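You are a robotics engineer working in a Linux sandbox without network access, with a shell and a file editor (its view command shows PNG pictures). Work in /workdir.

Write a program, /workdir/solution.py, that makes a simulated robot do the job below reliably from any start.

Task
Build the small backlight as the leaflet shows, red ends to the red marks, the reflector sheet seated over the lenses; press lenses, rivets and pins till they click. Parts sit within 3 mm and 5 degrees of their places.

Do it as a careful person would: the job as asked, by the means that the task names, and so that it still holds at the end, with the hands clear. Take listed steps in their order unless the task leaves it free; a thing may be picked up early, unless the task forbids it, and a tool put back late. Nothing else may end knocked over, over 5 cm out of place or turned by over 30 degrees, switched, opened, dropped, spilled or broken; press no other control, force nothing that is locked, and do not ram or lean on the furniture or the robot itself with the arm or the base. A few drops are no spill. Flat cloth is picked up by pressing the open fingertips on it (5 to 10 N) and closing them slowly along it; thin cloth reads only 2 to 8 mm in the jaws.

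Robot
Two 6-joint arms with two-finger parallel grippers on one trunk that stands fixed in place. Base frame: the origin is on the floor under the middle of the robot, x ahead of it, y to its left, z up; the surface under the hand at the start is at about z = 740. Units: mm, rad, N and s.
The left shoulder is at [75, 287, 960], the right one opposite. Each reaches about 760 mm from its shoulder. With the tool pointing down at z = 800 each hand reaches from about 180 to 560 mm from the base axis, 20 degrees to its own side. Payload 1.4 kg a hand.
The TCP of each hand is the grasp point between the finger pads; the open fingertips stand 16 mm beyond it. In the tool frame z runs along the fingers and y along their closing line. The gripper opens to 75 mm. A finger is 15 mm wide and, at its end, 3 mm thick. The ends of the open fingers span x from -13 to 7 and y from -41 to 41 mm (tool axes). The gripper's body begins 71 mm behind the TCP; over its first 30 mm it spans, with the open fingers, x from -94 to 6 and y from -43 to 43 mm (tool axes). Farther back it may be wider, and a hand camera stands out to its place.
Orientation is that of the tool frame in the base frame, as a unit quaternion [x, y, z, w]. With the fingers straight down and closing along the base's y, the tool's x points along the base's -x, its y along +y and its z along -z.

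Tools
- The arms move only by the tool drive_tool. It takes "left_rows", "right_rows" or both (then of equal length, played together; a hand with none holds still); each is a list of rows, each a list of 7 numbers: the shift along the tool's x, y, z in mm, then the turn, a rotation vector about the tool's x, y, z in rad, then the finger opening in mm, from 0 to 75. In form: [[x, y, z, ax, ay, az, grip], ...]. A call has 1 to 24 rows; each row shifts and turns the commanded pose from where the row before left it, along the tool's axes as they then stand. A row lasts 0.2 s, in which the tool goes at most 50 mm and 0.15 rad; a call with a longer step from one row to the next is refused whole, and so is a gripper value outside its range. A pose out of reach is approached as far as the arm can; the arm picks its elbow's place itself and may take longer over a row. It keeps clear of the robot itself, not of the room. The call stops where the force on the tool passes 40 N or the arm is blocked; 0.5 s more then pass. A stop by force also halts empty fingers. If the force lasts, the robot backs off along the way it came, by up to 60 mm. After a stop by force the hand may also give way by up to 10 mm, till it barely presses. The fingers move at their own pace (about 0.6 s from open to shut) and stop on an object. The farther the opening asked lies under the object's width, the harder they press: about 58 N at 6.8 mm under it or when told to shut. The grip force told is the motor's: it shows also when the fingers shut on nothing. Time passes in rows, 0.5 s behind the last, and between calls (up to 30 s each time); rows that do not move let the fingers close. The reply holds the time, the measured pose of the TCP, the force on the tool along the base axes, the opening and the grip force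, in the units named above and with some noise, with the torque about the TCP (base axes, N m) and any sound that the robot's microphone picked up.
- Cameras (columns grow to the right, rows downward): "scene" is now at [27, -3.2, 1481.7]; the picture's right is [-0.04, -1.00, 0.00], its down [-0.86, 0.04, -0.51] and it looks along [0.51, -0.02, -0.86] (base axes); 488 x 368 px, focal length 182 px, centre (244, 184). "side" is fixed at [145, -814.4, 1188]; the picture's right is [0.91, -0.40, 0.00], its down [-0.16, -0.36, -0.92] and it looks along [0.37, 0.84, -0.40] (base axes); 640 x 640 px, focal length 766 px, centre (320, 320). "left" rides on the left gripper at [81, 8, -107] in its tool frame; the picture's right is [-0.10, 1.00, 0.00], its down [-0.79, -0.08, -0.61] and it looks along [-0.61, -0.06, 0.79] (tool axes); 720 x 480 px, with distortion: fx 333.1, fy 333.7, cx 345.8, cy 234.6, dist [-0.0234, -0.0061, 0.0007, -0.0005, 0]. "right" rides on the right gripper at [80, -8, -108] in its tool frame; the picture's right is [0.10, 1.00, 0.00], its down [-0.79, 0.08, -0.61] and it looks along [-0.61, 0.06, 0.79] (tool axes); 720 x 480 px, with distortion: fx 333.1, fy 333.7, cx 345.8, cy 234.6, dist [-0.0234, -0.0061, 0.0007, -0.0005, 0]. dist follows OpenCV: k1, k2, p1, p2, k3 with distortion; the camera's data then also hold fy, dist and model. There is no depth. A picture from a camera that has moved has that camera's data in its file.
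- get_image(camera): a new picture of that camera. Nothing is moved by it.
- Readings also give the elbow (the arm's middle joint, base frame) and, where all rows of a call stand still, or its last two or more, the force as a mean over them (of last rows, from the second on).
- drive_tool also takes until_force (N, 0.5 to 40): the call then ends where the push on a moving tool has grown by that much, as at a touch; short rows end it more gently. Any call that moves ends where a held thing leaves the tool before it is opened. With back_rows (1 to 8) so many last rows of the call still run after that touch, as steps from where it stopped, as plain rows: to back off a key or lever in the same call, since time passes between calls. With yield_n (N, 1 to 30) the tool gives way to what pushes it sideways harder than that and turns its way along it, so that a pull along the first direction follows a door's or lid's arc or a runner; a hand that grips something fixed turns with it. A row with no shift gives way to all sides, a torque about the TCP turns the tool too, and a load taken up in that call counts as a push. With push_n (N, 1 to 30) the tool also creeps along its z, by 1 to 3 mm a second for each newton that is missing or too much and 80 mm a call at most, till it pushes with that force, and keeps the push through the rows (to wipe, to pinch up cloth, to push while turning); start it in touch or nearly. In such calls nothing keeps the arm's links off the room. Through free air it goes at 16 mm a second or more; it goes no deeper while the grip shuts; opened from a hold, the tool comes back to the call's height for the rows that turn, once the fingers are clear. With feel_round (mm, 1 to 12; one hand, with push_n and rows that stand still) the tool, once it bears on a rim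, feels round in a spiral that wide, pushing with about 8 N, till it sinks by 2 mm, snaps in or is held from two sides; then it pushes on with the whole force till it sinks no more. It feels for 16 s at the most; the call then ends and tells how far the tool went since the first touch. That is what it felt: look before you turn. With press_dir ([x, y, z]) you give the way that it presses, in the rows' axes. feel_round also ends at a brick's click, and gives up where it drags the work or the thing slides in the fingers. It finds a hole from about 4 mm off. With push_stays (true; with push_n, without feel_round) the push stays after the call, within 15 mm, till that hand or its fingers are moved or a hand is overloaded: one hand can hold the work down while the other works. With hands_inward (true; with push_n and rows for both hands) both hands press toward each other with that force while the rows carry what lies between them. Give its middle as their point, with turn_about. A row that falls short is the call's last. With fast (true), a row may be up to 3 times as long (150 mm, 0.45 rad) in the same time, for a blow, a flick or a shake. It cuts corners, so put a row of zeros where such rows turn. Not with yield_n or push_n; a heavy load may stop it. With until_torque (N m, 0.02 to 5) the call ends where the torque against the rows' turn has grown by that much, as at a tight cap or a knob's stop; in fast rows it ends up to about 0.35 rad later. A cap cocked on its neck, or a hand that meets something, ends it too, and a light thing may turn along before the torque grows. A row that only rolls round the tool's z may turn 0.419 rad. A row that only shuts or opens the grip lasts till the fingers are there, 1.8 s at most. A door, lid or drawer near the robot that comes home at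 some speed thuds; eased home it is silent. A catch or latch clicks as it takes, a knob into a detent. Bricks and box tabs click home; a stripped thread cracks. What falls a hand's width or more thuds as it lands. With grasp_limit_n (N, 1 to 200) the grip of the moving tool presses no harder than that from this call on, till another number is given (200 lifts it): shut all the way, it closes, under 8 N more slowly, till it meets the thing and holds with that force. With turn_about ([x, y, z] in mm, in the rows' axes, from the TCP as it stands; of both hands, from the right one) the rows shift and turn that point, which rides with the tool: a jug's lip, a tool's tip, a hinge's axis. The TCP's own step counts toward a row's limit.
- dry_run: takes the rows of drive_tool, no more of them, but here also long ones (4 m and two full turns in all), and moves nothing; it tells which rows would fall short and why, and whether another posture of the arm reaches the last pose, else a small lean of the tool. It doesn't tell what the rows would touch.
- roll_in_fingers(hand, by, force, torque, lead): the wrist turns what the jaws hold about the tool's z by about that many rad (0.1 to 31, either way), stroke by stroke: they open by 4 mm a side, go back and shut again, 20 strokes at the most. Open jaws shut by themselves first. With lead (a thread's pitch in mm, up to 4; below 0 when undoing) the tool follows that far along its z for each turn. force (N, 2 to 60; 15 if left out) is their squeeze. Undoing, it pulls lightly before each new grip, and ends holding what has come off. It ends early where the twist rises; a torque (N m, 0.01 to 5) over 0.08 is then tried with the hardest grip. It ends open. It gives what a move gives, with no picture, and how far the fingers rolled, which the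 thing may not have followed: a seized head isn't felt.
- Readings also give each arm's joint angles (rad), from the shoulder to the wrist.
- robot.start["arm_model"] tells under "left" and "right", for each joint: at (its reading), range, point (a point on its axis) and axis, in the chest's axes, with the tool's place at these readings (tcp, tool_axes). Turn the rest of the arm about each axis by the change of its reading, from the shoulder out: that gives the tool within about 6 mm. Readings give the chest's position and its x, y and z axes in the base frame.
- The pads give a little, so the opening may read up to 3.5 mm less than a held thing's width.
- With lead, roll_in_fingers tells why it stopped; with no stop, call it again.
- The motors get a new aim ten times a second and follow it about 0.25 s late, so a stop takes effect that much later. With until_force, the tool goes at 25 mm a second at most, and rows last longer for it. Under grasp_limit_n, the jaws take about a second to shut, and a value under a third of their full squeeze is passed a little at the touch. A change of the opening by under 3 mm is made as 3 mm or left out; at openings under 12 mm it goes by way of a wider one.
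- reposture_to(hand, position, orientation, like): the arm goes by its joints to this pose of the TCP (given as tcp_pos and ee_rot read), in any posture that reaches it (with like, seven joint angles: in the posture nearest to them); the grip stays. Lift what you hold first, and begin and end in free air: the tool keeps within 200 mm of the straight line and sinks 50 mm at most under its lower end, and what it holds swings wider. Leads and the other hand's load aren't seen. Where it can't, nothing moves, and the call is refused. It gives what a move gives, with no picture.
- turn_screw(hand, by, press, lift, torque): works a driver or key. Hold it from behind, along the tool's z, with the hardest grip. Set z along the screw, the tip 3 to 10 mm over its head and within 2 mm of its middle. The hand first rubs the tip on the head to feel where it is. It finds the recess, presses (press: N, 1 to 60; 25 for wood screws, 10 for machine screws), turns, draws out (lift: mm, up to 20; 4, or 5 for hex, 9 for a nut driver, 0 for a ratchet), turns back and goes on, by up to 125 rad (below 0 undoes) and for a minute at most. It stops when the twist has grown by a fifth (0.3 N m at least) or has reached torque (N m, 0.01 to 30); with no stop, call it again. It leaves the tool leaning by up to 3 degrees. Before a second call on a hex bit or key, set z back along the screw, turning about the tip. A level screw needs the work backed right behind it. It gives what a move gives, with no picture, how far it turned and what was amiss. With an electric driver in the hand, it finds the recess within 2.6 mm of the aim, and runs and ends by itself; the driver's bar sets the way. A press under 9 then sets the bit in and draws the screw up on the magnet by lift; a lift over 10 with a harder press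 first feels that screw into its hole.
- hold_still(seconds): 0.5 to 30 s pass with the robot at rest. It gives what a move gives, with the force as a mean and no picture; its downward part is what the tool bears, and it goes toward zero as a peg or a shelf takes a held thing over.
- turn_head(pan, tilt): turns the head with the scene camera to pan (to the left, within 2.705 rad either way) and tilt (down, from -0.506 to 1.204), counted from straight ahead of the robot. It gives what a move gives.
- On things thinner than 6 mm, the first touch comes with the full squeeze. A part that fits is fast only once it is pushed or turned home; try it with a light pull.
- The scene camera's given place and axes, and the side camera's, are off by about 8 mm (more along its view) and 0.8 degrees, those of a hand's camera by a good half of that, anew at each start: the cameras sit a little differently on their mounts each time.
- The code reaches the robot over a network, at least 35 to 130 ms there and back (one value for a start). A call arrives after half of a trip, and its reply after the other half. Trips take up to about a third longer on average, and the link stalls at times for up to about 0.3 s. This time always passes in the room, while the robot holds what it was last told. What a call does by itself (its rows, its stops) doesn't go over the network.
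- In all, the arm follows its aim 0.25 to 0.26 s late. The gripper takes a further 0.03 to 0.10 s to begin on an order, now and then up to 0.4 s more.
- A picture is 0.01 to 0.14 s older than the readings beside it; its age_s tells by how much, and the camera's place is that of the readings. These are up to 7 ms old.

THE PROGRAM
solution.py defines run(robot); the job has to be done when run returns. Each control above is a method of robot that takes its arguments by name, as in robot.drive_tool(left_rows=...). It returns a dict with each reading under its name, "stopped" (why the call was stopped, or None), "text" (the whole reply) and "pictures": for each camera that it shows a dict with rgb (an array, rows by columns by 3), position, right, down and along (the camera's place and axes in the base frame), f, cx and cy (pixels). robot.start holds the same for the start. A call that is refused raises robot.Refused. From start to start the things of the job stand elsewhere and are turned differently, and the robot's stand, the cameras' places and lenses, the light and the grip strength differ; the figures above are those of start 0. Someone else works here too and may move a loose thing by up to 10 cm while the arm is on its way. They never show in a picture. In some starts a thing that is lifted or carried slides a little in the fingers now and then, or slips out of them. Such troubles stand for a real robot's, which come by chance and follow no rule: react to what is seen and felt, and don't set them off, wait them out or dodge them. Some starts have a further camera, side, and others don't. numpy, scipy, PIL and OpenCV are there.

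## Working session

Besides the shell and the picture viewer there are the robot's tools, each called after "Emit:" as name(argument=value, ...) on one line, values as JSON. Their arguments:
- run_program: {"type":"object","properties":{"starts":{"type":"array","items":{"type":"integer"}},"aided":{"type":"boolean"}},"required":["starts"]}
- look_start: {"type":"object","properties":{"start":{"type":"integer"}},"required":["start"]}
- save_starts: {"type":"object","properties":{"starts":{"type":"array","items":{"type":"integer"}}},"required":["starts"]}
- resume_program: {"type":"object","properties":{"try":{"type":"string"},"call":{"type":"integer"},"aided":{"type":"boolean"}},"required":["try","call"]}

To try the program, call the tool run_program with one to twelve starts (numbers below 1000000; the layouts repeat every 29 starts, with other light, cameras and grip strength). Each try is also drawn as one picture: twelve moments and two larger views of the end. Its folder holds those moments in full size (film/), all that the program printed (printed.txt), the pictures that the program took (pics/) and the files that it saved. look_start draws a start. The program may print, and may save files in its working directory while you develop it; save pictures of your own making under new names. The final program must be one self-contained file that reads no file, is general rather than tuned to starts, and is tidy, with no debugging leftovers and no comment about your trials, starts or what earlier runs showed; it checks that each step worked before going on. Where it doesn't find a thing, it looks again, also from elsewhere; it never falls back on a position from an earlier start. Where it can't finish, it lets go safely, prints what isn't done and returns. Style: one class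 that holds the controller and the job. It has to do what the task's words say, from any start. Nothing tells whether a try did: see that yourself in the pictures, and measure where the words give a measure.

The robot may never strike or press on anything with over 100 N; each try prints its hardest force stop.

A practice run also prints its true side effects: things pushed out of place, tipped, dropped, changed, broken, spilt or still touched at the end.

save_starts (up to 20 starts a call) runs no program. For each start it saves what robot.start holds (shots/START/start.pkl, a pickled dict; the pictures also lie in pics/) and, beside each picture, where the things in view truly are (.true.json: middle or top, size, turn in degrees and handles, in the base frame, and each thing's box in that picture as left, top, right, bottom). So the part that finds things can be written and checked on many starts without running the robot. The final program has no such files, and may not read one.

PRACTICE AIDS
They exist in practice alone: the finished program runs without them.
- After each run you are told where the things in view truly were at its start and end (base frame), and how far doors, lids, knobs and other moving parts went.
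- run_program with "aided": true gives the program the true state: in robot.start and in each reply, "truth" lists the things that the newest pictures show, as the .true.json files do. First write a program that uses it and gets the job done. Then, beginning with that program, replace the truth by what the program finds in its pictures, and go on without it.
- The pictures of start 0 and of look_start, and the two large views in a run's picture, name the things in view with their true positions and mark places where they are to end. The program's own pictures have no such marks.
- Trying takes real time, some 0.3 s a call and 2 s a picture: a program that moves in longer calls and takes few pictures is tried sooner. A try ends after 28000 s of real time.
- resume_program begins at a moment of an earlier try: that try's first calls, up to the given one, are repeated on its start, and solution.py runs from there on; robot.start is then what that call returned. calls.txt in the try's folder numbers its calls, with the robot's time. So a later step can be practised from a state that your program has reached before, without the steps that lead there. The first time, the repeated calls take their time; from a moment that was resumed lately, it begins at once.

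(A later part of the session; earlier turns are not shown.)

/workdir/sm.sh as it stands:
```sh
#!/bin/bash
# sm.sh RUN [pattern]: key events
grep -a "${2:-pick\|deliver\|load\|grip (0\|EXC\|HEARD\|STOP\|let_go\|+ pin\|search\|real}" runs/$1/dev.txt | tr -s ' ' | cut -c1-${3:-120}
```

```bash
cd /workdir && wc -l src/* && ./sm.sh 020_start98 | tail -60
```

```text
  262 src/00_head.py
   59 src/10_kin.py
  157 src/20_filter.py
  190 src/30_vision.py
   89 src/35_parts.py
  144 src/40_motion.py
  220 src/45_plan.py
  135 src/50_find.py
  170 src/55_look.py
  233 src/60_job.py
   23 src/70_run.py
 1682 total
[307 454s] load w 17.6 [0. 0. 0. 0. 0. 0.]
[312 461s] HEARD snap
[314 461s] let_go left [-35. 0. 3.] strip#13[461.4 265.1 748. ]y7t0
[316 464s] pick right lens#21[ 430.4 -164.6 761. ]y-4t0 cost1.0 lean32 -> (-103.0, -34.0, 11.0)
[323 477s] grip (0, 50) 17.2 [ 432.9 -164.5 763.2]
[324 478s] deliver right lens#21[ 430.2 -164.9 799.3]y-4t0 cost7.1 lean32 -> [-103. 0. 11.]
[326 482s] load w 17.2 [0. 0. 0. 0. 0. 0.]
[329 485s] let_go right [-103. 0. 11.] pan#9[464.5 231.1 740. ]y6t0
[331 488s] pick left lens#21[362.2 219.7 751. ]y36t0 cost0.1 lean4 -> (-103.0, -34.0, 11.0)
[339 504s] grip (0, 50) 17.6 [363.3 223.1 753.5]
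[340 505s] deliver left lens#21[362.9 222. 790. ]y36t0 cost0.0 lean4 -> (-103.0, -34.0, 11.0)
[342 507s] load w 17.6 [0. 0. 0. 0. 0. 0.]
[344 509s] load w 17.6 [0. 0. 0. 0. 0. 0.]
[348 514s] HEARD snap
[350 515s] let_go left [-103. 0. 3.] strip#12[469. 197.6 748. ]y7t0
[352 518s] pick left lens#19[ 388.6 -161.9 761. ]y-4t0 cost1.3 lean28 -> (-103.0, 34.0, 11.0)
[358 526s] grip (0, 50) 17.6 [ 391. -164.8 763.3]
[359 528s] deliver left lens#19[ 388.3 -161.7 797.8]y-3t0 cost6.6 lean28 -> [-35. 0. 11.]
[361 532s] load w 17.6 [0. 0. 0. 0. 0. 0.]
[364 535s] let_go left [-35. 0. 11.] pan#9[464.5 230.9 740. ]y6t0
[366 538s] pick left lens#19[429.7 227.1 751. ]y46t0 cost0.1 lean4 -> (-103.0, 34.0, 11.0)
[372 545s] grip (0, 50) 17.2 [432.7 226.8 753. ]
[373 546s] deliver left lens#19[432.3 226.4 789.4]y46t0 cost0.0 lean4 -> (-103.0, 34.0, 11.0)
[375 548s] load w 17.2 [0. 0. 0. 0. 0. 0.]
[377 550s] load w 17.2 [0. 0. 0. 0. 0. 0.]
[383 558s] HEARD snap
[385 559s] let_go left [-103. 0. 3.] strip#13[461.4 265.4 748. ]y6t0
[391 567s] pick left sheet#10[544.4 622.5 740. ]y19t0 cost16.6 lean57 -> [519. 567. 740.]
[401 580s] grip (0, 25) 0.0 [573.5 539.4 759.5]
[403 581s] load w 0.0 [-0.67 0.94 -0.52 -2.01 0.27 1.58] sheet#10:6/0.27/d5.2
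[403 581s] deliver left sheet#10[543.6 624.1 785.1]y19t2 cost3.1 lean55 -> (0.0, 0.0, 11.0)
[406 588s] load w 0.0 [-0.68 1.05 -0.47 -2.01 0.19 1.55] sheet#10:6/0.43/d0.2
[408 590s] load w 0.0 [-0.78 1.07 -0.43 -2.02 0.26 1.51] sheet#10:6/0.19/d0.0
[411 593s] let_go left [ 0. 0. 11.] pan#9[464.2 231.2 740. ]y6t0
[416 600s] pick left rivet#26[ 405.2 -247.1 740. ]y0t0 cost2.3 lean44 -> (70.0, -59.0, 3.5)
[422 609s] grip (0, 50) 12.4 [ 407.7 -251.4 755.3]
[423 611s] deliver left rivet#26[ 404.5 -247.6 776.4]y-1t0 cost0.1 lean44 -> (70.0, -59.0, 3.5)
[425 614s] load w 12.4 [-1.38 0.03 -0.47 0.04 -0.58 -0.02] rivet#26:60/0.41/d1.5
[427 617s] load w 12.4 [-1.69 0.02 -0.06 0.1 -1.21 -0.08] rivet#26:63/0.40/d0.7
[432 624s] HEARD snap
[434 625s] let_go left [ 70. -59. 3.5] pan#9[464.3 231.2 740. ]y6t0
[436 628s] pick right rivet#22[ 751.7 -142.4 740. ]y2t0 cost17.9 lean56 -> [423. 57. 740.]
[445 646s] grip (0, 50) 14.0 [ 755.5 -141.8 751.8]
[447 648s] load w 14.0 [ 0.16 -0.04 0.77 -0.14 -0.3 0.02] rivet#22:44/0.36/d0.8
[447 648s] deliver right rivet#22[ 752.7 -142.8 774.4]y2t0 cost10.7 lean56 -> [423. 57. 740.]
[449 652s] load w 14.0 [-0.17 0.16 1.53 0.17 0.29 -1.57] rivet#22:36/0.21/d0.7
[452 657s] let_go right [423. 57. 740.] None
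[454 659s] pick left rivet#22[423. 57. 740.]y-20t0 cost0.3 lean16 -> (70.0, 59.0, 3.5)
[462 676s] grip (0, 50) 12.4 [422.8 55.4 751.8]
[463 677s] deliver left rivet#22[420.3 57. 777.3]y-20t0 cost0.1 lean16 -> (70.0, 59.0, 3.5)
[465 680s] load w 12.4 [-0.48 -0.05 0.02 0.08 -1.31 -0.03] rivet#22:39/0.31/d0.8
[467 682s] load w 12.4 [-0.75 -0.07 0.36 0.24 -2.24 -0.09] rivet#22:57/0.21/d0.6
[475 692s] HEARD snap
[477 693s] let_go left [70. 59. 3.5] pan#9[465.4 231.1 740. ]y6t0
[479 696s] EXC RuntimeError('no hand can bring a rivet to its place')
[484 709s] EXC RuntimeError('no hand can bring a rivet to its place')
[488 721s] EXC RuntimeError('no hand can bring a rivet to its place')
[492 733s] EXC RuntimeError('no hand can bring a rivet to its place')
[496 746s] EXC RuntimeError('no hand can bring a rivet to its place')
[497 754s] real 1195 cpu 115
```

```bash
cd /workdir && cat src/00_head* src/60_job* src/70_run*
```

```text
"""Builds the small backlight: strips, lenses, reflector sheet, rivets, pins.

The arms' readings are off by millimetres and degrees, so everything is guided
by the hand cameras. Each camera is calibrated on the outline of its own
fingers. One Kalman filter then learns the errors of both arms together with
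the places of all things, from the round marks that the things carry.
Poses are 4 x 4 matrices; units are mm, rad and N.
"""
import itertools
from types import SimpleNamespace as Record

import cv2
import numpy as np
from numpy.linalg import inv as inverse
from scipy import ndimage
from scipy.linalg import block_diag

DEG = np.pi / 180
HANDS = ("left", "right")
UP = np.array([0.0, 0.0, 1.0])

# The arms. Joint angles count from the posture with the upper arm upright, the
# forearm level and the tool down; the left arm is the mirror of the right one.
SHOULDER = {"left": np.array([60.0, 300, 960]), "right": np.array([60.0, -300, 960])}
JOINT_SIGN = {"left": np.array([-1.0, 1, 1, 1, -1, -1]), "right": np.ones(6)}
JOINT_ZERO = np.array([0, 0, 1, 1, 1, 0]) * np.pi / 2
JOINT_AXES = np.array([[0.0, 0, 1], [0, 1, 0], [0, 1, 0], [0, 1, 0], [-1, 0, 0], [0, 0, -1]])
LINKS = np.array([[20, 0, 0], [0, 0, 264], [245, 0, 60], [0, 0, -74], [0, 0, 0], [-44, 0, -166.3]])
JOINT_LOW = np.array([-2.5, -1.53, 0.45, -1.53, 0.04, -2.059]) - JOINT_ZERO
JOINT_HIGH = np.array([2.5, 2.05, 3.05, 1.535, 3.1, 2.059]) - JOINT_ZERO
JOINT_STIFFNESS = np.array([350e3, 350e3, 350e3, 40e3, 40e3, 40e3])

# An arm's errors, their usual size and their spread: turn and shift of its foot, joint
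# offsets, sag of four joints, turn and shift of the tool, and the play of the joints.
ARM_USUAL = np.r_[0, -1.2, 0, 0, 0, 0, 0, 0.9, 0.3, 0, 0, 0, 0.3, 0, 0.5, 0.4, np.zeros(12)] * DEG
ARM_SPREAD = np.r_[[0.5 * DEG] * 3, 14, 14, 10, np.array([1, 1, 1, 4, 3, 3]) * DEG,
                   np.array([0.25, 0.25, 0.3, 0.6]) * DEG, [0.4 * DEG] * 3, [0.6] * 3,
                   np.array([0.1, 0.04, 0.04, 0.08, 0.08, 0.12]) * DEG]
PLAY = slice(22, 28)

# The ways in which a thing's pose may be off: three shifts and three turns.
ON_THE_LEVEL = np.array([1.0, 1, 0, 0, 0, 1])
IN_THE_JAWS = np.array([1.0, 0.3, 1, 0.2, 1, 0.2])
ASKEW = np.array([1.4, 0.7, 1.4, 3.4, 1, 3.4])
IN_THE_PINCH = np.array([1.0, 1, 1, 10, 5, 5])
ANY_SHIFT = np.array([1.0, 1, 1, 0, 0, 0])
ANY_WAY = np.ones(6)

# Corners of a finger's outline in tool axes (y from its inner face), and the
# stretches between them that show against the background.
FINGER = np.array([[4.9, 0.15, 16], [5.6, 2.63, 16.37], [5.4, 7.6, -10.9],
                   [5.9, 14.35, -28], [-6.1, 0.03, 15.7], [-31.5, 0.45, -14]])
FINGERTIPS = np.array([0.0, 0, 16])
FINGER_EDGES = ((0, 1, 0.35, 0.65, 3), (1, 2, 0.12, 0.8, 12), (2, 3, 0.3, 1, 8),
                (4, 0, 0.25, 0.8, 5), (5, 4, 0.3, 0.9, 10))
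FINGER_HULLS = (np.vstack([FINGER[[0, 1, 2, 4, 5]], [[5.4, 0, -11], [-6, 2.5, 15.7]]]),
                np.vstack([FINGER[[2, 3, 5]], [[5.4, 0, -11], [6, 0, -60], [6, 30, -60],
                                               [-75, 0, -55], [-75, 30, -60]]]))

# Balls that stand for the hand when it must keep clear of things: x, y, z, radius.
FINGER_BALLS = np.vstack([np.linspace(a, b, n) for a, b, n in (
    ((5, 0, 16, 0), (-6, 0, 16, 0), 3), ((5, 2.6, 16, 0), (5.4, 7.6, -11, 2), 5),
    ((5.6, 11, -20, 2), (6, 30, -60, 3), 4), ((5.2, 0, 6, 1), (6, 0, -60, 3), 6),
    ((-6, 2.6, 16, 0), (-40, 12, -21, 2), 6), ((-14, 0, 6, 1), (-40, 0, -21, 2), 3),
    ((-55, 0, -29, 2), (-95, 0, -40, 2), 4), ((-55, 16, -29, 2), (-95, 20, -40, 2), 4))])
HAND_BALLS = np.array([(x, y, -80, 10) for x in (0, -45, -90) for y in (-43, -15, 15, 43)]
                      + [(x, 0, -120, 8) for x in (20, 40, 60)]
                      + [(-44 + 35 * x, 35 * y, z, 10) for x, y in ((1, 0), (-1, 0), (0, 1), (0, -1))
                         for z in (-130, -180, -240)])
CAMERA_BALLS = np.array([(x, y, z, 2) for x in (-11, 0, 11) for y in (-11, 11) for z in (-2, -13, -24)])

# Heights: the table's in the base frame, the others above the table.
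TABLE = 740.0
BOARD_TOP = 12.0
PAN_FLOOR = 8.0
PAN_RAILS = 11.0
PAN_RIM = 39.0
CRUISE = 50.0

# Postures: degrees outward from the shoulder, reach, height, degrees of lean.
PARKED = (65, 240, 990, 0)

# Ways for a hand to evade things: how far up, how far back, degrees of lean.
EVASIONS = np.array(list(itertools.product((0, 8, 16, 25, 35, 50, 70, 100, 140, 180), range(0, 241, 20), (0, 15))))

# Ways to look at a thing: distance, degrees of twist and degrees of lean.
VIEWPOINTS = ((250, 0, 15), (220, 40, 5), (300, -30, 15))

# Places in the pan, whose x runs away from the red end.
STRIP_ROWS = (-34.0, 34.0)
LED_STEPS = (-103.0, -35.0, 35.0, 103.0)
RIVET_HOLES = tuple((x, y) for x in (-70.0, 70.0) for y in (-59.0, 59.0))
PIN_HOLES = tuple((x, 0.0) for x in (-125.0, -69.0, 69.0, 125.0))

SEATS = {
    "strip": [(0.0, y, PAN_FLOOR) for y in STRIP_ROWS],
    "lens": [(x, y, PAN_RAILS) for x in LED_STEPS for y in STRIP_ROWS],
    "sheet": [(0.0, 0.0, PAN_RAILS)],
    "rivet": [(x, y, PAN_RAILS - 7.5) for x, y in RIVET_HOLES],
    "pin": [(x, y, PAN_RAILS - 7.5) for x, y in PIN_HOLES],
}

# Places on the wooden board that holds the strips and the lenses.
STRIP_RESTS = ((0.0, 82.0, 22.0), (0.0, 32.0, 22.0))
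LENS_POSTS = tuple((x, y, 21.0) for x in (-145.0, -103.0, -61.0, -19.0) for y in (-25.0, -75.0))
BOARD_HOLES = tuple((x, -75.0, BOARD_TOP - 9) for x in (25.0, 65.0, 105.0, 145.0))

# Round marks of the large things: x, y, z (from the underside), radius, look.
DARK, BRIGHT, YELLOW = range(3)
MARKS = {
    "pan": np.array([(x, y, PAN_RAILS, 2.75, DARK) for x, y in PIN_HOLES]
                    + [(x, y, PAN_RAILS, 2.0, DARK) for x, y in RIVET_HOLES]
                    + [(x, y, 39.4, 1.9, BRIGHT) for x in range(-160, 161, 80) for y in (-106, 106)]),
    "board": np.array([(x, y, 12, r, DARK) for x in (25, 65, 105, 145)
                       for y, r in ((-25, 2.55), (-75, 3.55))]),
    "sheet": np.array([(x, y, 0.6, 10.5, DARK) for x in LED_STEPS for y in STRIP_ROWS]
                      + [(x, y, 0.6, 4.5, DARK) for x in (-126, 0, 126) for y in STRIP_ROWS]
                      + [(x, y, 0.6, 4.5, DARK) for x, y in PIN_HOLES]
                      + [(x, y, 0.6, 3.7, DARK) for x, y in RIVET_HOLES]
                      + [(x, y, 0.6, 1.5, DARK) for x in (-35, 35) for y in (-16, -8, 8, 16)]),
    "strip": np.array([(x, 0, 2.9, 2.5, DARK) for x in (-126, 0)]
                      + [(x, 0, 3.0, 2.2, YELLOW) for x in (-16, 16)]
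                      + [(x, 0, 5.3, 1.8, YELLOW) for x in LED_STEPS]),
}
HALF_SIZE = {"pan": (184, 109), "board": (165, 102), "sheet": (174, 99), "strip": (135, 9)}

# How they look from afar: their material, the height of their rim, and the cells that gaps in them span.
LOOKS = {"pan": ("grey", 37, 1), "board": ("wood", 12, 17), "sheet": ("white", 26, 1), "strip": ("white", 15, 1)}

# Profiles of the round parts: radius and height of each ring, from below.
PROFILES = {
    "lens": np.array([(9.5, 0), (9.5, 1.5), (9, 3), (9, 6.3), (8.3, 7.6), (6, 9)]),
    "rivet": np.array([(0.7, 0), (2, 3), (2, 9), (7, 9), (7, 16.5), (5.5, 18)]),
    "pin": np.array([(1.2, 0), (2.8, 3.5), (2.8, 9), (7, 9), (7, 18), (3.2, 18), (0.7, 34)]),
}

# The middle of their thick part, and the tilts in degrees at which they can rest.
MIDDLE = {"lens": 4.5, "rivet": 13.5, "pin": 13.5}
TILTS = {"lens": (0,), "rivet": (0, 55, 90, 180), "pin": (0, 90)}

# How parts are handled, in the leaflet's order: their width in the jaws, the opening to go
# round them and to let go, the squeeze, the height of the fingers' lowest corner on them,
# how far above their seat they are lined up and let go, and the hardest push on them.
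HANDLING = {
    "strip": Record(width=17, around=30, loose=23, squeeze=30, low=0.4, above=12.5, drop=2.5, push=7),
    "lens": Record(width=17.4, around=32, loose=27, squeeze=50, low=2.2, above=5, drop=0, push=22),
    "sheet": Record(width=0, around=14, loose=6, squeeze=25, low=0.0, above=13, drop=9, push=0),
    "rivet": Record(width=12.5, around=26, loose=23, squeeze=50, low=11.5, above=12, drop=0, push=22),
    "pin": Record(width=12.5, around=26, loose=23, squeeze=50, low=11.5, above=12, drop=0, push=22),
}
SHEET_BITE = 14.0
DEEPER = 2.2
RELAY_COST = 6.0
MOST_FAILURES = 12

# The map of how high things stand: its corner, its cell and its number of cells.
MAP_CORNER = np.array([50.0, -750.0])
MAP_CELL = 2.0
MAP_SHAPE = (500, 850)
MAP_CELLS = (np.moveaxis(np.indices(MAP_SHAPE), 0, -1) + 0.5) * MAP_CELL + MAP_CORNER
MAP_REACH = np.linalg.norm(np.abs(MAP_CELLS) - SHOULDER["left"][:2], axis=-1)
TABLE_AND_STAND = np.where(np.all(np.abs(MAP_CELLS) < (170, 425), -1), 900, TABLE).astype(np.float32)


Setback = RuntimeError


def shift(x=0.0, y=0.0, z=0.0):
    pose = np.eye(4)
    pose[:3, 3] = x, y, z
    return pose


def turn(x=0.0, y=0.0, z=0.0):
    pose = np.eye(4)
    pose[:3, :3] = cv2.Rodrigues(np.array([x, y, z], float))[0]
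    return pose


def turn_of(pose):
    """The rotation vector of a pose."""
    rotation = pose[:3, :3]
    sine = (rotation - rotation.T)[[2, 0, 1], [1, 2, 0]] / 2
    size = np.linalg.norm(sine)
    return sine * np.arctan2(size, (np.trace(rotation) - 1) / 2) / max(size, 1e-12)


def part_of(pose, share):
    return shift(*share * pose[:3, 3]) @ turn(*share * turn_of(pose))


def apply(pose, points):
    """Points in the axes of a pose (or of each of a stack of poses), in the outer axes."""
    origin = pose[:3, 3] if pose.ndim == 2 else pose[..., None, :3, 3]
    return np.asarray(points, float) @ np.swapaxes(pose[..., :3, :3], -1, -2) + origin


def wrap(angle):
    return (angle + np.pi) % (2 * np.pi) - np.pi


def length(vectors):
    return np.linalg.norm(vectors, axis=-1)


def slopes(function, at, step=1e-5):
    """The value of a function and its Jacobian, by finite differences."""
    value = function(at)
    columns = [(function(at + step * unit) - value) / step for unit in np.eye(len(at))]
    return value, np.array(columns).T


def pointing_down(heading, lean=0.0):
    """The tool with its camera facing `heading`, the fingers leaning that way by `lean`."""
    return turn(z=heading) @ turn(y=np.pi - lean)


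def optics_of(picture):
    """What it takes to project into a picture: the lens, and the camera's pose as given."""
    camera = shift(*picture["position"])
    left, _, right = np.linalg.svd(np.array([picture["right"], picture["down"], picture["along"]]).T)
    camera[:3, :3] = left @ right
    return Record(camera=camera, rgb=np.asarray(picture["rgb"], np.float32), edges=None,
                  focal=np.array([picture["f"], picture.get("fy", picture["f"])]),
                  centre=np.array([picture["cx"], picture["cy"]]),
                  distortion=np.array(picture.get("dist", np.zeros(5)), float))


class BacklightBuilder:
    """The controller of the two arms and the job."""

    def __init__(self, robot):
        self.robot = robot
        self.state = np.zeros(0)
        self.covariance = np.zeros((0, 0))
        self.things = []
        self.pan = None
        self.clicked = False
        self.setbacks = self.failures = 0
        self.last_loss = SHOULDER["right"][:2]
        self.head_error = np.eye(4)
        self.table = np.zeros(MAP_SHAPE, bool)
        self.fixtures = TABLE_AND_STAND
        self.arms = {hand: Record(index=self.add_states(ARM_SPREAD), grip=75.0, held=None, lag=np.eye(4))
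                     for hand in HANDS}
        self.read(robot.start)
        for hand, arm in self.arms.items():
            arm.command, arm.seen_at = self.forward(hand, arm.joints), arm.joints
            arm.mount = inverse(arm.command) @ optics_of(robot.start["pictures"][hand]).camera
            self.anchor(hand)

    def read(self, reply):
        """Takes in a reply. The joint readings are refined by the finer reading of the TCP."""
        self.reading = reply
        for hand, arm in self.arms.items():
            joints = JOINT_SIGN[hand] * (np.delete(reply[hand + "_joint angles"], 2) - JOINT_ZERO)
            tcp, jacobian = slopes(lambda q: self.forward(hand, q)[:3, 3], joints)
            gap = np.array(reply[hand + "_tcp_pos"]) - tcp
            arm.joints = joints + jacobian.T @ np.linalg.solve(jacobian @ jacobian.T + 3000 * np.eye(3), gap)
            arm.width = reply[hand + "_width"]
            arm.force = np.array(reply.get(hand + "_mean force", reply[hand + "_wrist_force"]))

    # -------------------------------------------------------------- handling

    def approach(self, hand, target, tool, above):
        """Comes to hover over the pose that `tool()` gives, and makes sure that the target is there."""
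        self.hover(hand, tool(), above)
        view = self.look(hand, target)
        if target is None or target.seen:
            return view
        if not self.inspect(target, [hand]):
            raise Setback(f"the {target.kind} is not where it was")
        self.hover(hand, tool(), above)
        return self.look(hand)

    def pick(self, carry):
        """Takes up a part. A lens on its post has to be taken too low to be pressed on with that hold."""
        hand, part = carry.hand, carry.part
        arm, way = self.arms[hand], HANDLING[part.kind]
        pinch = part.kind == "sheet"
        on_post = part.kind == "lens" and tuple(part.rest[:3, 3]) in LENS_POSTS

        def tool(back=0.0):
            return self.pose_of(part) @ carry.grasp @ shift(z=-back * pinch)

        arm.grip = way.around
        self.loosen(part, 1.2 * ANY_SHIFT * (part.parent is None))
        self.approach(hand, part, lambda: tool(30), 15 if pinch else 35)
        self.go(hand, self.lifted(hand, tool(20), 2.5 * (not pinch)))
        self.look(hand, part)
        self.go(hand, shift(z=-DEEPER * on_post) @ tool(), (1, 1, 0.8 if self.is_upright(part) else 0.5), 5)
        if part.kind == "strip":
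            self.move(hand, shift(z=-DEEPER) @ tool())
        self.set_grip(hand, 0, way.squeeze)
        if not -2.5 < arm.width - way.width < (2.5 if carry.stop.seat else 6):
            self.set_grip(hand, way.around)
            part.examined = False
            raise Setback(f"the {part.kind} did not come into the jaws")
        off = inverse(self.tool_pose(hand)) @ tool()
        x, _, z = apply(off, FINGERTIPS)
        in_hand = shift(x, 0, z) @ turn(y=turn_of(off)[1]) @ shift(*-FINGERTIPS) @ inverse(carry.grasp)
        self.put(part, in_hand, IN_THE_PINCH if pinch else 0.2 * IN_THE_JAWS, hand=hand)
        arm.held, part.badly_held, part.seat = part, on_post, None
        self.rise(hand, 40)
        if not carry.stop.seat and not on_post:
            self.check_load(self.look(hand))

    def check_load(self, view):
        """Sees whether the part has slid in the fingers, and fails if it is gone."""
        arm = self.arms[view.hand]
        part = arm.held
        if arm.width < HANDLING[part.kind].width - 2.5:
            raise Setback(f"the {part.kind} has slipped")
        if part.kind != "lens":
            askew = part.kind in PROFILES and abs(part.rest[1, 2]) > 0.1
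            self.loosen(part, 1.5 * (ASKEW if askew else IN_THE_JAWS))
            self.track(view, part, 5 if part.kind == "sheet" else 2)

    def deliver(self, carry):
        """Brings the held part to a stop and lets go of it, unless it doesn't go home there."""
        hand, part, stop = carry.hand, carry.part, carry.stop

        def tool(height, aside=(0, 0)):
            return shift(*aside, height) @ self.pose_of(stop.parent) @ carry.end @ inverse(self.local_pose(part))

        target = self.chain(stop.parent)[-1] if stop.parent and part.kind != "sheet" else None
        self.check_load(self.approach(hand, target, lambda: tool(stop.above), 30))
        self.go(hand, tool(stop.above + 2))
        if stop.seat or stop.above > 10:
            self.check_load(self.look(hand))
        if stop.seat and HANDLING[part.kind].push:
            if not self.press_home(hand, tool):
                part.badly_held = True
                self.failures += 1
                return self.rise(hand, 35)
        else:
            self.go(hand, tool(stop.above), (0.7, 0.7, 3), 3 * (stop.above > 10))
            self.go(hand, tool(stop.drop + 0.5))
            self.move(hand, tool(stop.drop - 1.5), still=0)
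        self.let_go(hand, carry.end, stop.parent)
        part.seat = stop.seat
        if stop.seat and part.kind in MARKS:
            self.check_seat(part)
        elif stop.seat and not self.clicked:
            part.seat = None
            raise Setback(f"the {part.kind} has come off again")

    def press_home(self, hand, tool):
        """Presses the held part into its seat, after a miss where that most likely still is; tells whether it went."""
        arm = self.arms[hand]
        part, way = arm.held, HANDLING[arm.held.kind]

        def off_seat():
            return apply(self.tool_pose(hand), FINGERTIPS) - apply(tool(0), FINGERTIPS)

        def is_home():
            return self.clicked if part.kind in PROFILES else off_seat()[2] < 4.5

        offsets = np.moveaxis(np.mgrid[-20:21, -20:21], 0, -1) / 4
        belief = np.exp(-0.5 * (length(offsets) / 1.3) ** 2 - 0.5 * (offsets @ tool(0)[:2, 1] / 0.9) ** 2)
        self.clicked = False
        for attempt in range(4):
            aim = offsets.reshape(-1, 2)[ndimage.gaussian_filter(belief, 2.5).argmax()]
            self.go(hand, tool(way.above, aim), (0.7, 0.7, 2), 3)
            if attempt % 2:
                self.check_load(self.look(hand))
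            unloaded, height, push = arm.force[2], way.above - 4, 0
            self.go(hand, tool(height, aim), (0.5, 0.5, 3), 3)
            landed, most = off_seat()[:2], way.push * (1 + 0.13 * min(attempt, 2))
            while not is_home() and height > -12 and push < 40 and length(off_seat()[:2] - landed) < 5:
                borne = arm.force[2] - unloaded
                if borne > most:
                    break
                if borne < 4 and not push:
                    height -= 5 if height > 0 else 3
                else:
                    push += np.clip(most - borne, 4, 11)
                self.move(hand, tool(height, aim), 1, push)
            if push:
                self.move(hand, tool(height, aim), 0)
            for thing in [self.pan] + self.all_of("strip"):
                self.loosen(thing, 0.3 * ON_THE_LEVEL)
            if is_home():
                return True
            belief *= 1 - 0.85 * np.exp(-0.5 * (length(offsets - landed) / 0.8) ** 2)
        return False

    def let_go(self, hand, pose, parent):
        arm = self.arms[hand]
        part = arm.held
        self.set_grip(hand, HANDLING[part.kind].loose)
        arm.held = None
        self.put(part, pose, ON_THE_LEVEL, parent)
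        if part.kind == "sheet":
            self.go(hand, self.tool_pose(hand) @ shift(z=-30))
        self.rise(hand, 35)

    def check_seat(self, part):
        """Measures whether a strip or the sheet lies flat in its seat."""
        self.loosen(part, np.array([2, 2, 3, 3 * (part.kind == "sheet"), 3, 2]))
        seen = self.inspect(part)
        corners = self.body(part.kind)
        off = np.abs(apply(self.local_pose(part), corners) - apply(part.rest, corners)).max(0)
        if not seen or np.any(off > (2.5, 2.5, 3)):
            part.seat, part.examined = None, seen
            raise Setback(f"the {part.kind} is not in its seat")
        self.put(part, part.rest, 0.5 * ON_THE_LEVEL, self.pan)

    def count_seated(self):
        """Looks whether all round parts that were fitted are still there."""
        unseen = [part for part in self.all_of(*PROFILES) if part.seat]
        for distance, twist, lean in VIEWPOINTS * 2:
            middle = np.mean([self.pose_of(part)[:3, 3] for part in unseen], 0)
            view = self.look(self.aim_at(middle, distance, twist=twist, lean=lean), self.pan)
            unseen = [part for part in unseen if self.fit_outline(view, part.kind, self.pose_of(part), 4).share < 0.55]
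            if not unseen:
                return
        for thing in unseen if self.pan.seen else [self.pan]:
            thing.examined, thing.seat = False, None
        raise Setback(f"a {unseen[0].kind} is missing from its seat")

    def withdraw(self):
        """Gets the hands clear after a setback, and notes what they have lost."""
        for hand, arm in self.arms.items():
            part = arm.held
            lost = "left the tool" in str(self.reading["stopped"])
            if apply(self.tool_pose(hand), FINGERTIPS)[2] < TABLE + CRUISE:
                self.rise(hand, 35)
            if part:
                self.drive(hand, [], still=3)
            if part and (lost or arm.width < HANDLING[part.kind].width - 2.5):
                arm.held, part.examined = None, False
                self.put(part, shift(*self.pose_of(part)[:2, 3], TABLE), ON_THE_LEVEL)
                self.set_grip(hand, 20)
        for part in self.all_of(*PROFILES):
            if not part.examined:
                self.last_loss = self.pose_of(part)[:2, 3]
                self.forget(part)

    def take_stock(self):
        """Finds again the large things that are not where they were."""
        view = self.overview()
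        for thing in self.all_of(*MARKS):
            if thing.hand or thing.seat:
                continue
            moved = all(length((pose - self.pose_of(thing))[:2, 3]) > 25 for pose in self.locate(view, thing.kind))
            if (moved or not thing.examined) and not (thing.examined and self.inspect(thing)):
                self.find_large(thing, view)

    # --------------------------------------------------------------- the job

    def free_seats(self, kind):
        return [seat for seat in SEATS[kind] if all(part.seat != seat for part in self.all_of(kind))]

    def next_pair(self, kind):
        """The free seat that is the hardest to reach, and the part that is best brought there."""
        seat = max(self.free_seats(kind), key=lambda seat: min(
            length(apply(self.pose_of(self.pan), seat) - SHOULDER[hand]) for hand in HANDS))
        loose = [part for part in self.all_of(kind) if not part.seat]
        if not loose:
            raise Setback(f"a {kind} is not to be found")
        return seat, min(loose, key=lambda part: (not part.hand, self.plan(part, seat, False).cost))

    def fit_one(self, kind):
        """Brings one part of a kind to its seat."""
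        if kind in self.lacking() and not any(arm.held for arm in self.arms.values()):
            self.search([kind])
        seat, part = self.next_pair(kind)
        for _ in range(6):
            if not part.hand:
                self.pick(self.next_carry(part, seat))
            self.deliver(self.next_carry(part, seat))
            if part.seat:
                return
        raise Setback(f"a {kind} does not get to its place")

    def build(self):
        self.survey()
        for kind in HANDLING:
            while self.free_seats(kind):
                try:
                    if self.failures:
                        self.withdraw()
                        self.take_stock()
                    self.fit_one(kind)
                    self.failures = 0
                    if kind in PROFILES and not self.free_seats(kind):
                        self.count_seated()
                except (Setback, self.robot.Refused) as setback:
                    print("Setback:", setback)
                    self.setbacks, self.failures = self.setbacks + 1, self.failures + 1
                    if self.failures > MOST_FAILURES:
                        raise
        self.make_room_for(None)


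    def give_up(self):
        """Puts down what the hands hold and takes them out of the way."""
        for hand, arm in self.arms.items():
            try:
                if arm.held:
                    arm.held.badly_held = True
                    self.deliver(self.next_carry(arm.held, SEATS[arm.held.kind][0]))
                self.take_posture(hand, *PARKED)
            except (Setback, self.robot.Refused) as setback:
                print(f"The {hand} hand could not finish clearing up:", setback)
                self.set_grip(hand, 30)


def run(robot):
    builder = BacklightBuilder(robot)
    try:
        builder.build()
        print("The backlight is built.")
    except (Setback, robot.Refused) as setback:
        builder.give_up()
        print(f"Stopped because {setback}. Not fitted:",
              ", ".join(f"{len(builder.free_seats(kind))} x {kind}" for kind in HANDLING if builder.free_seats(kind)))
```

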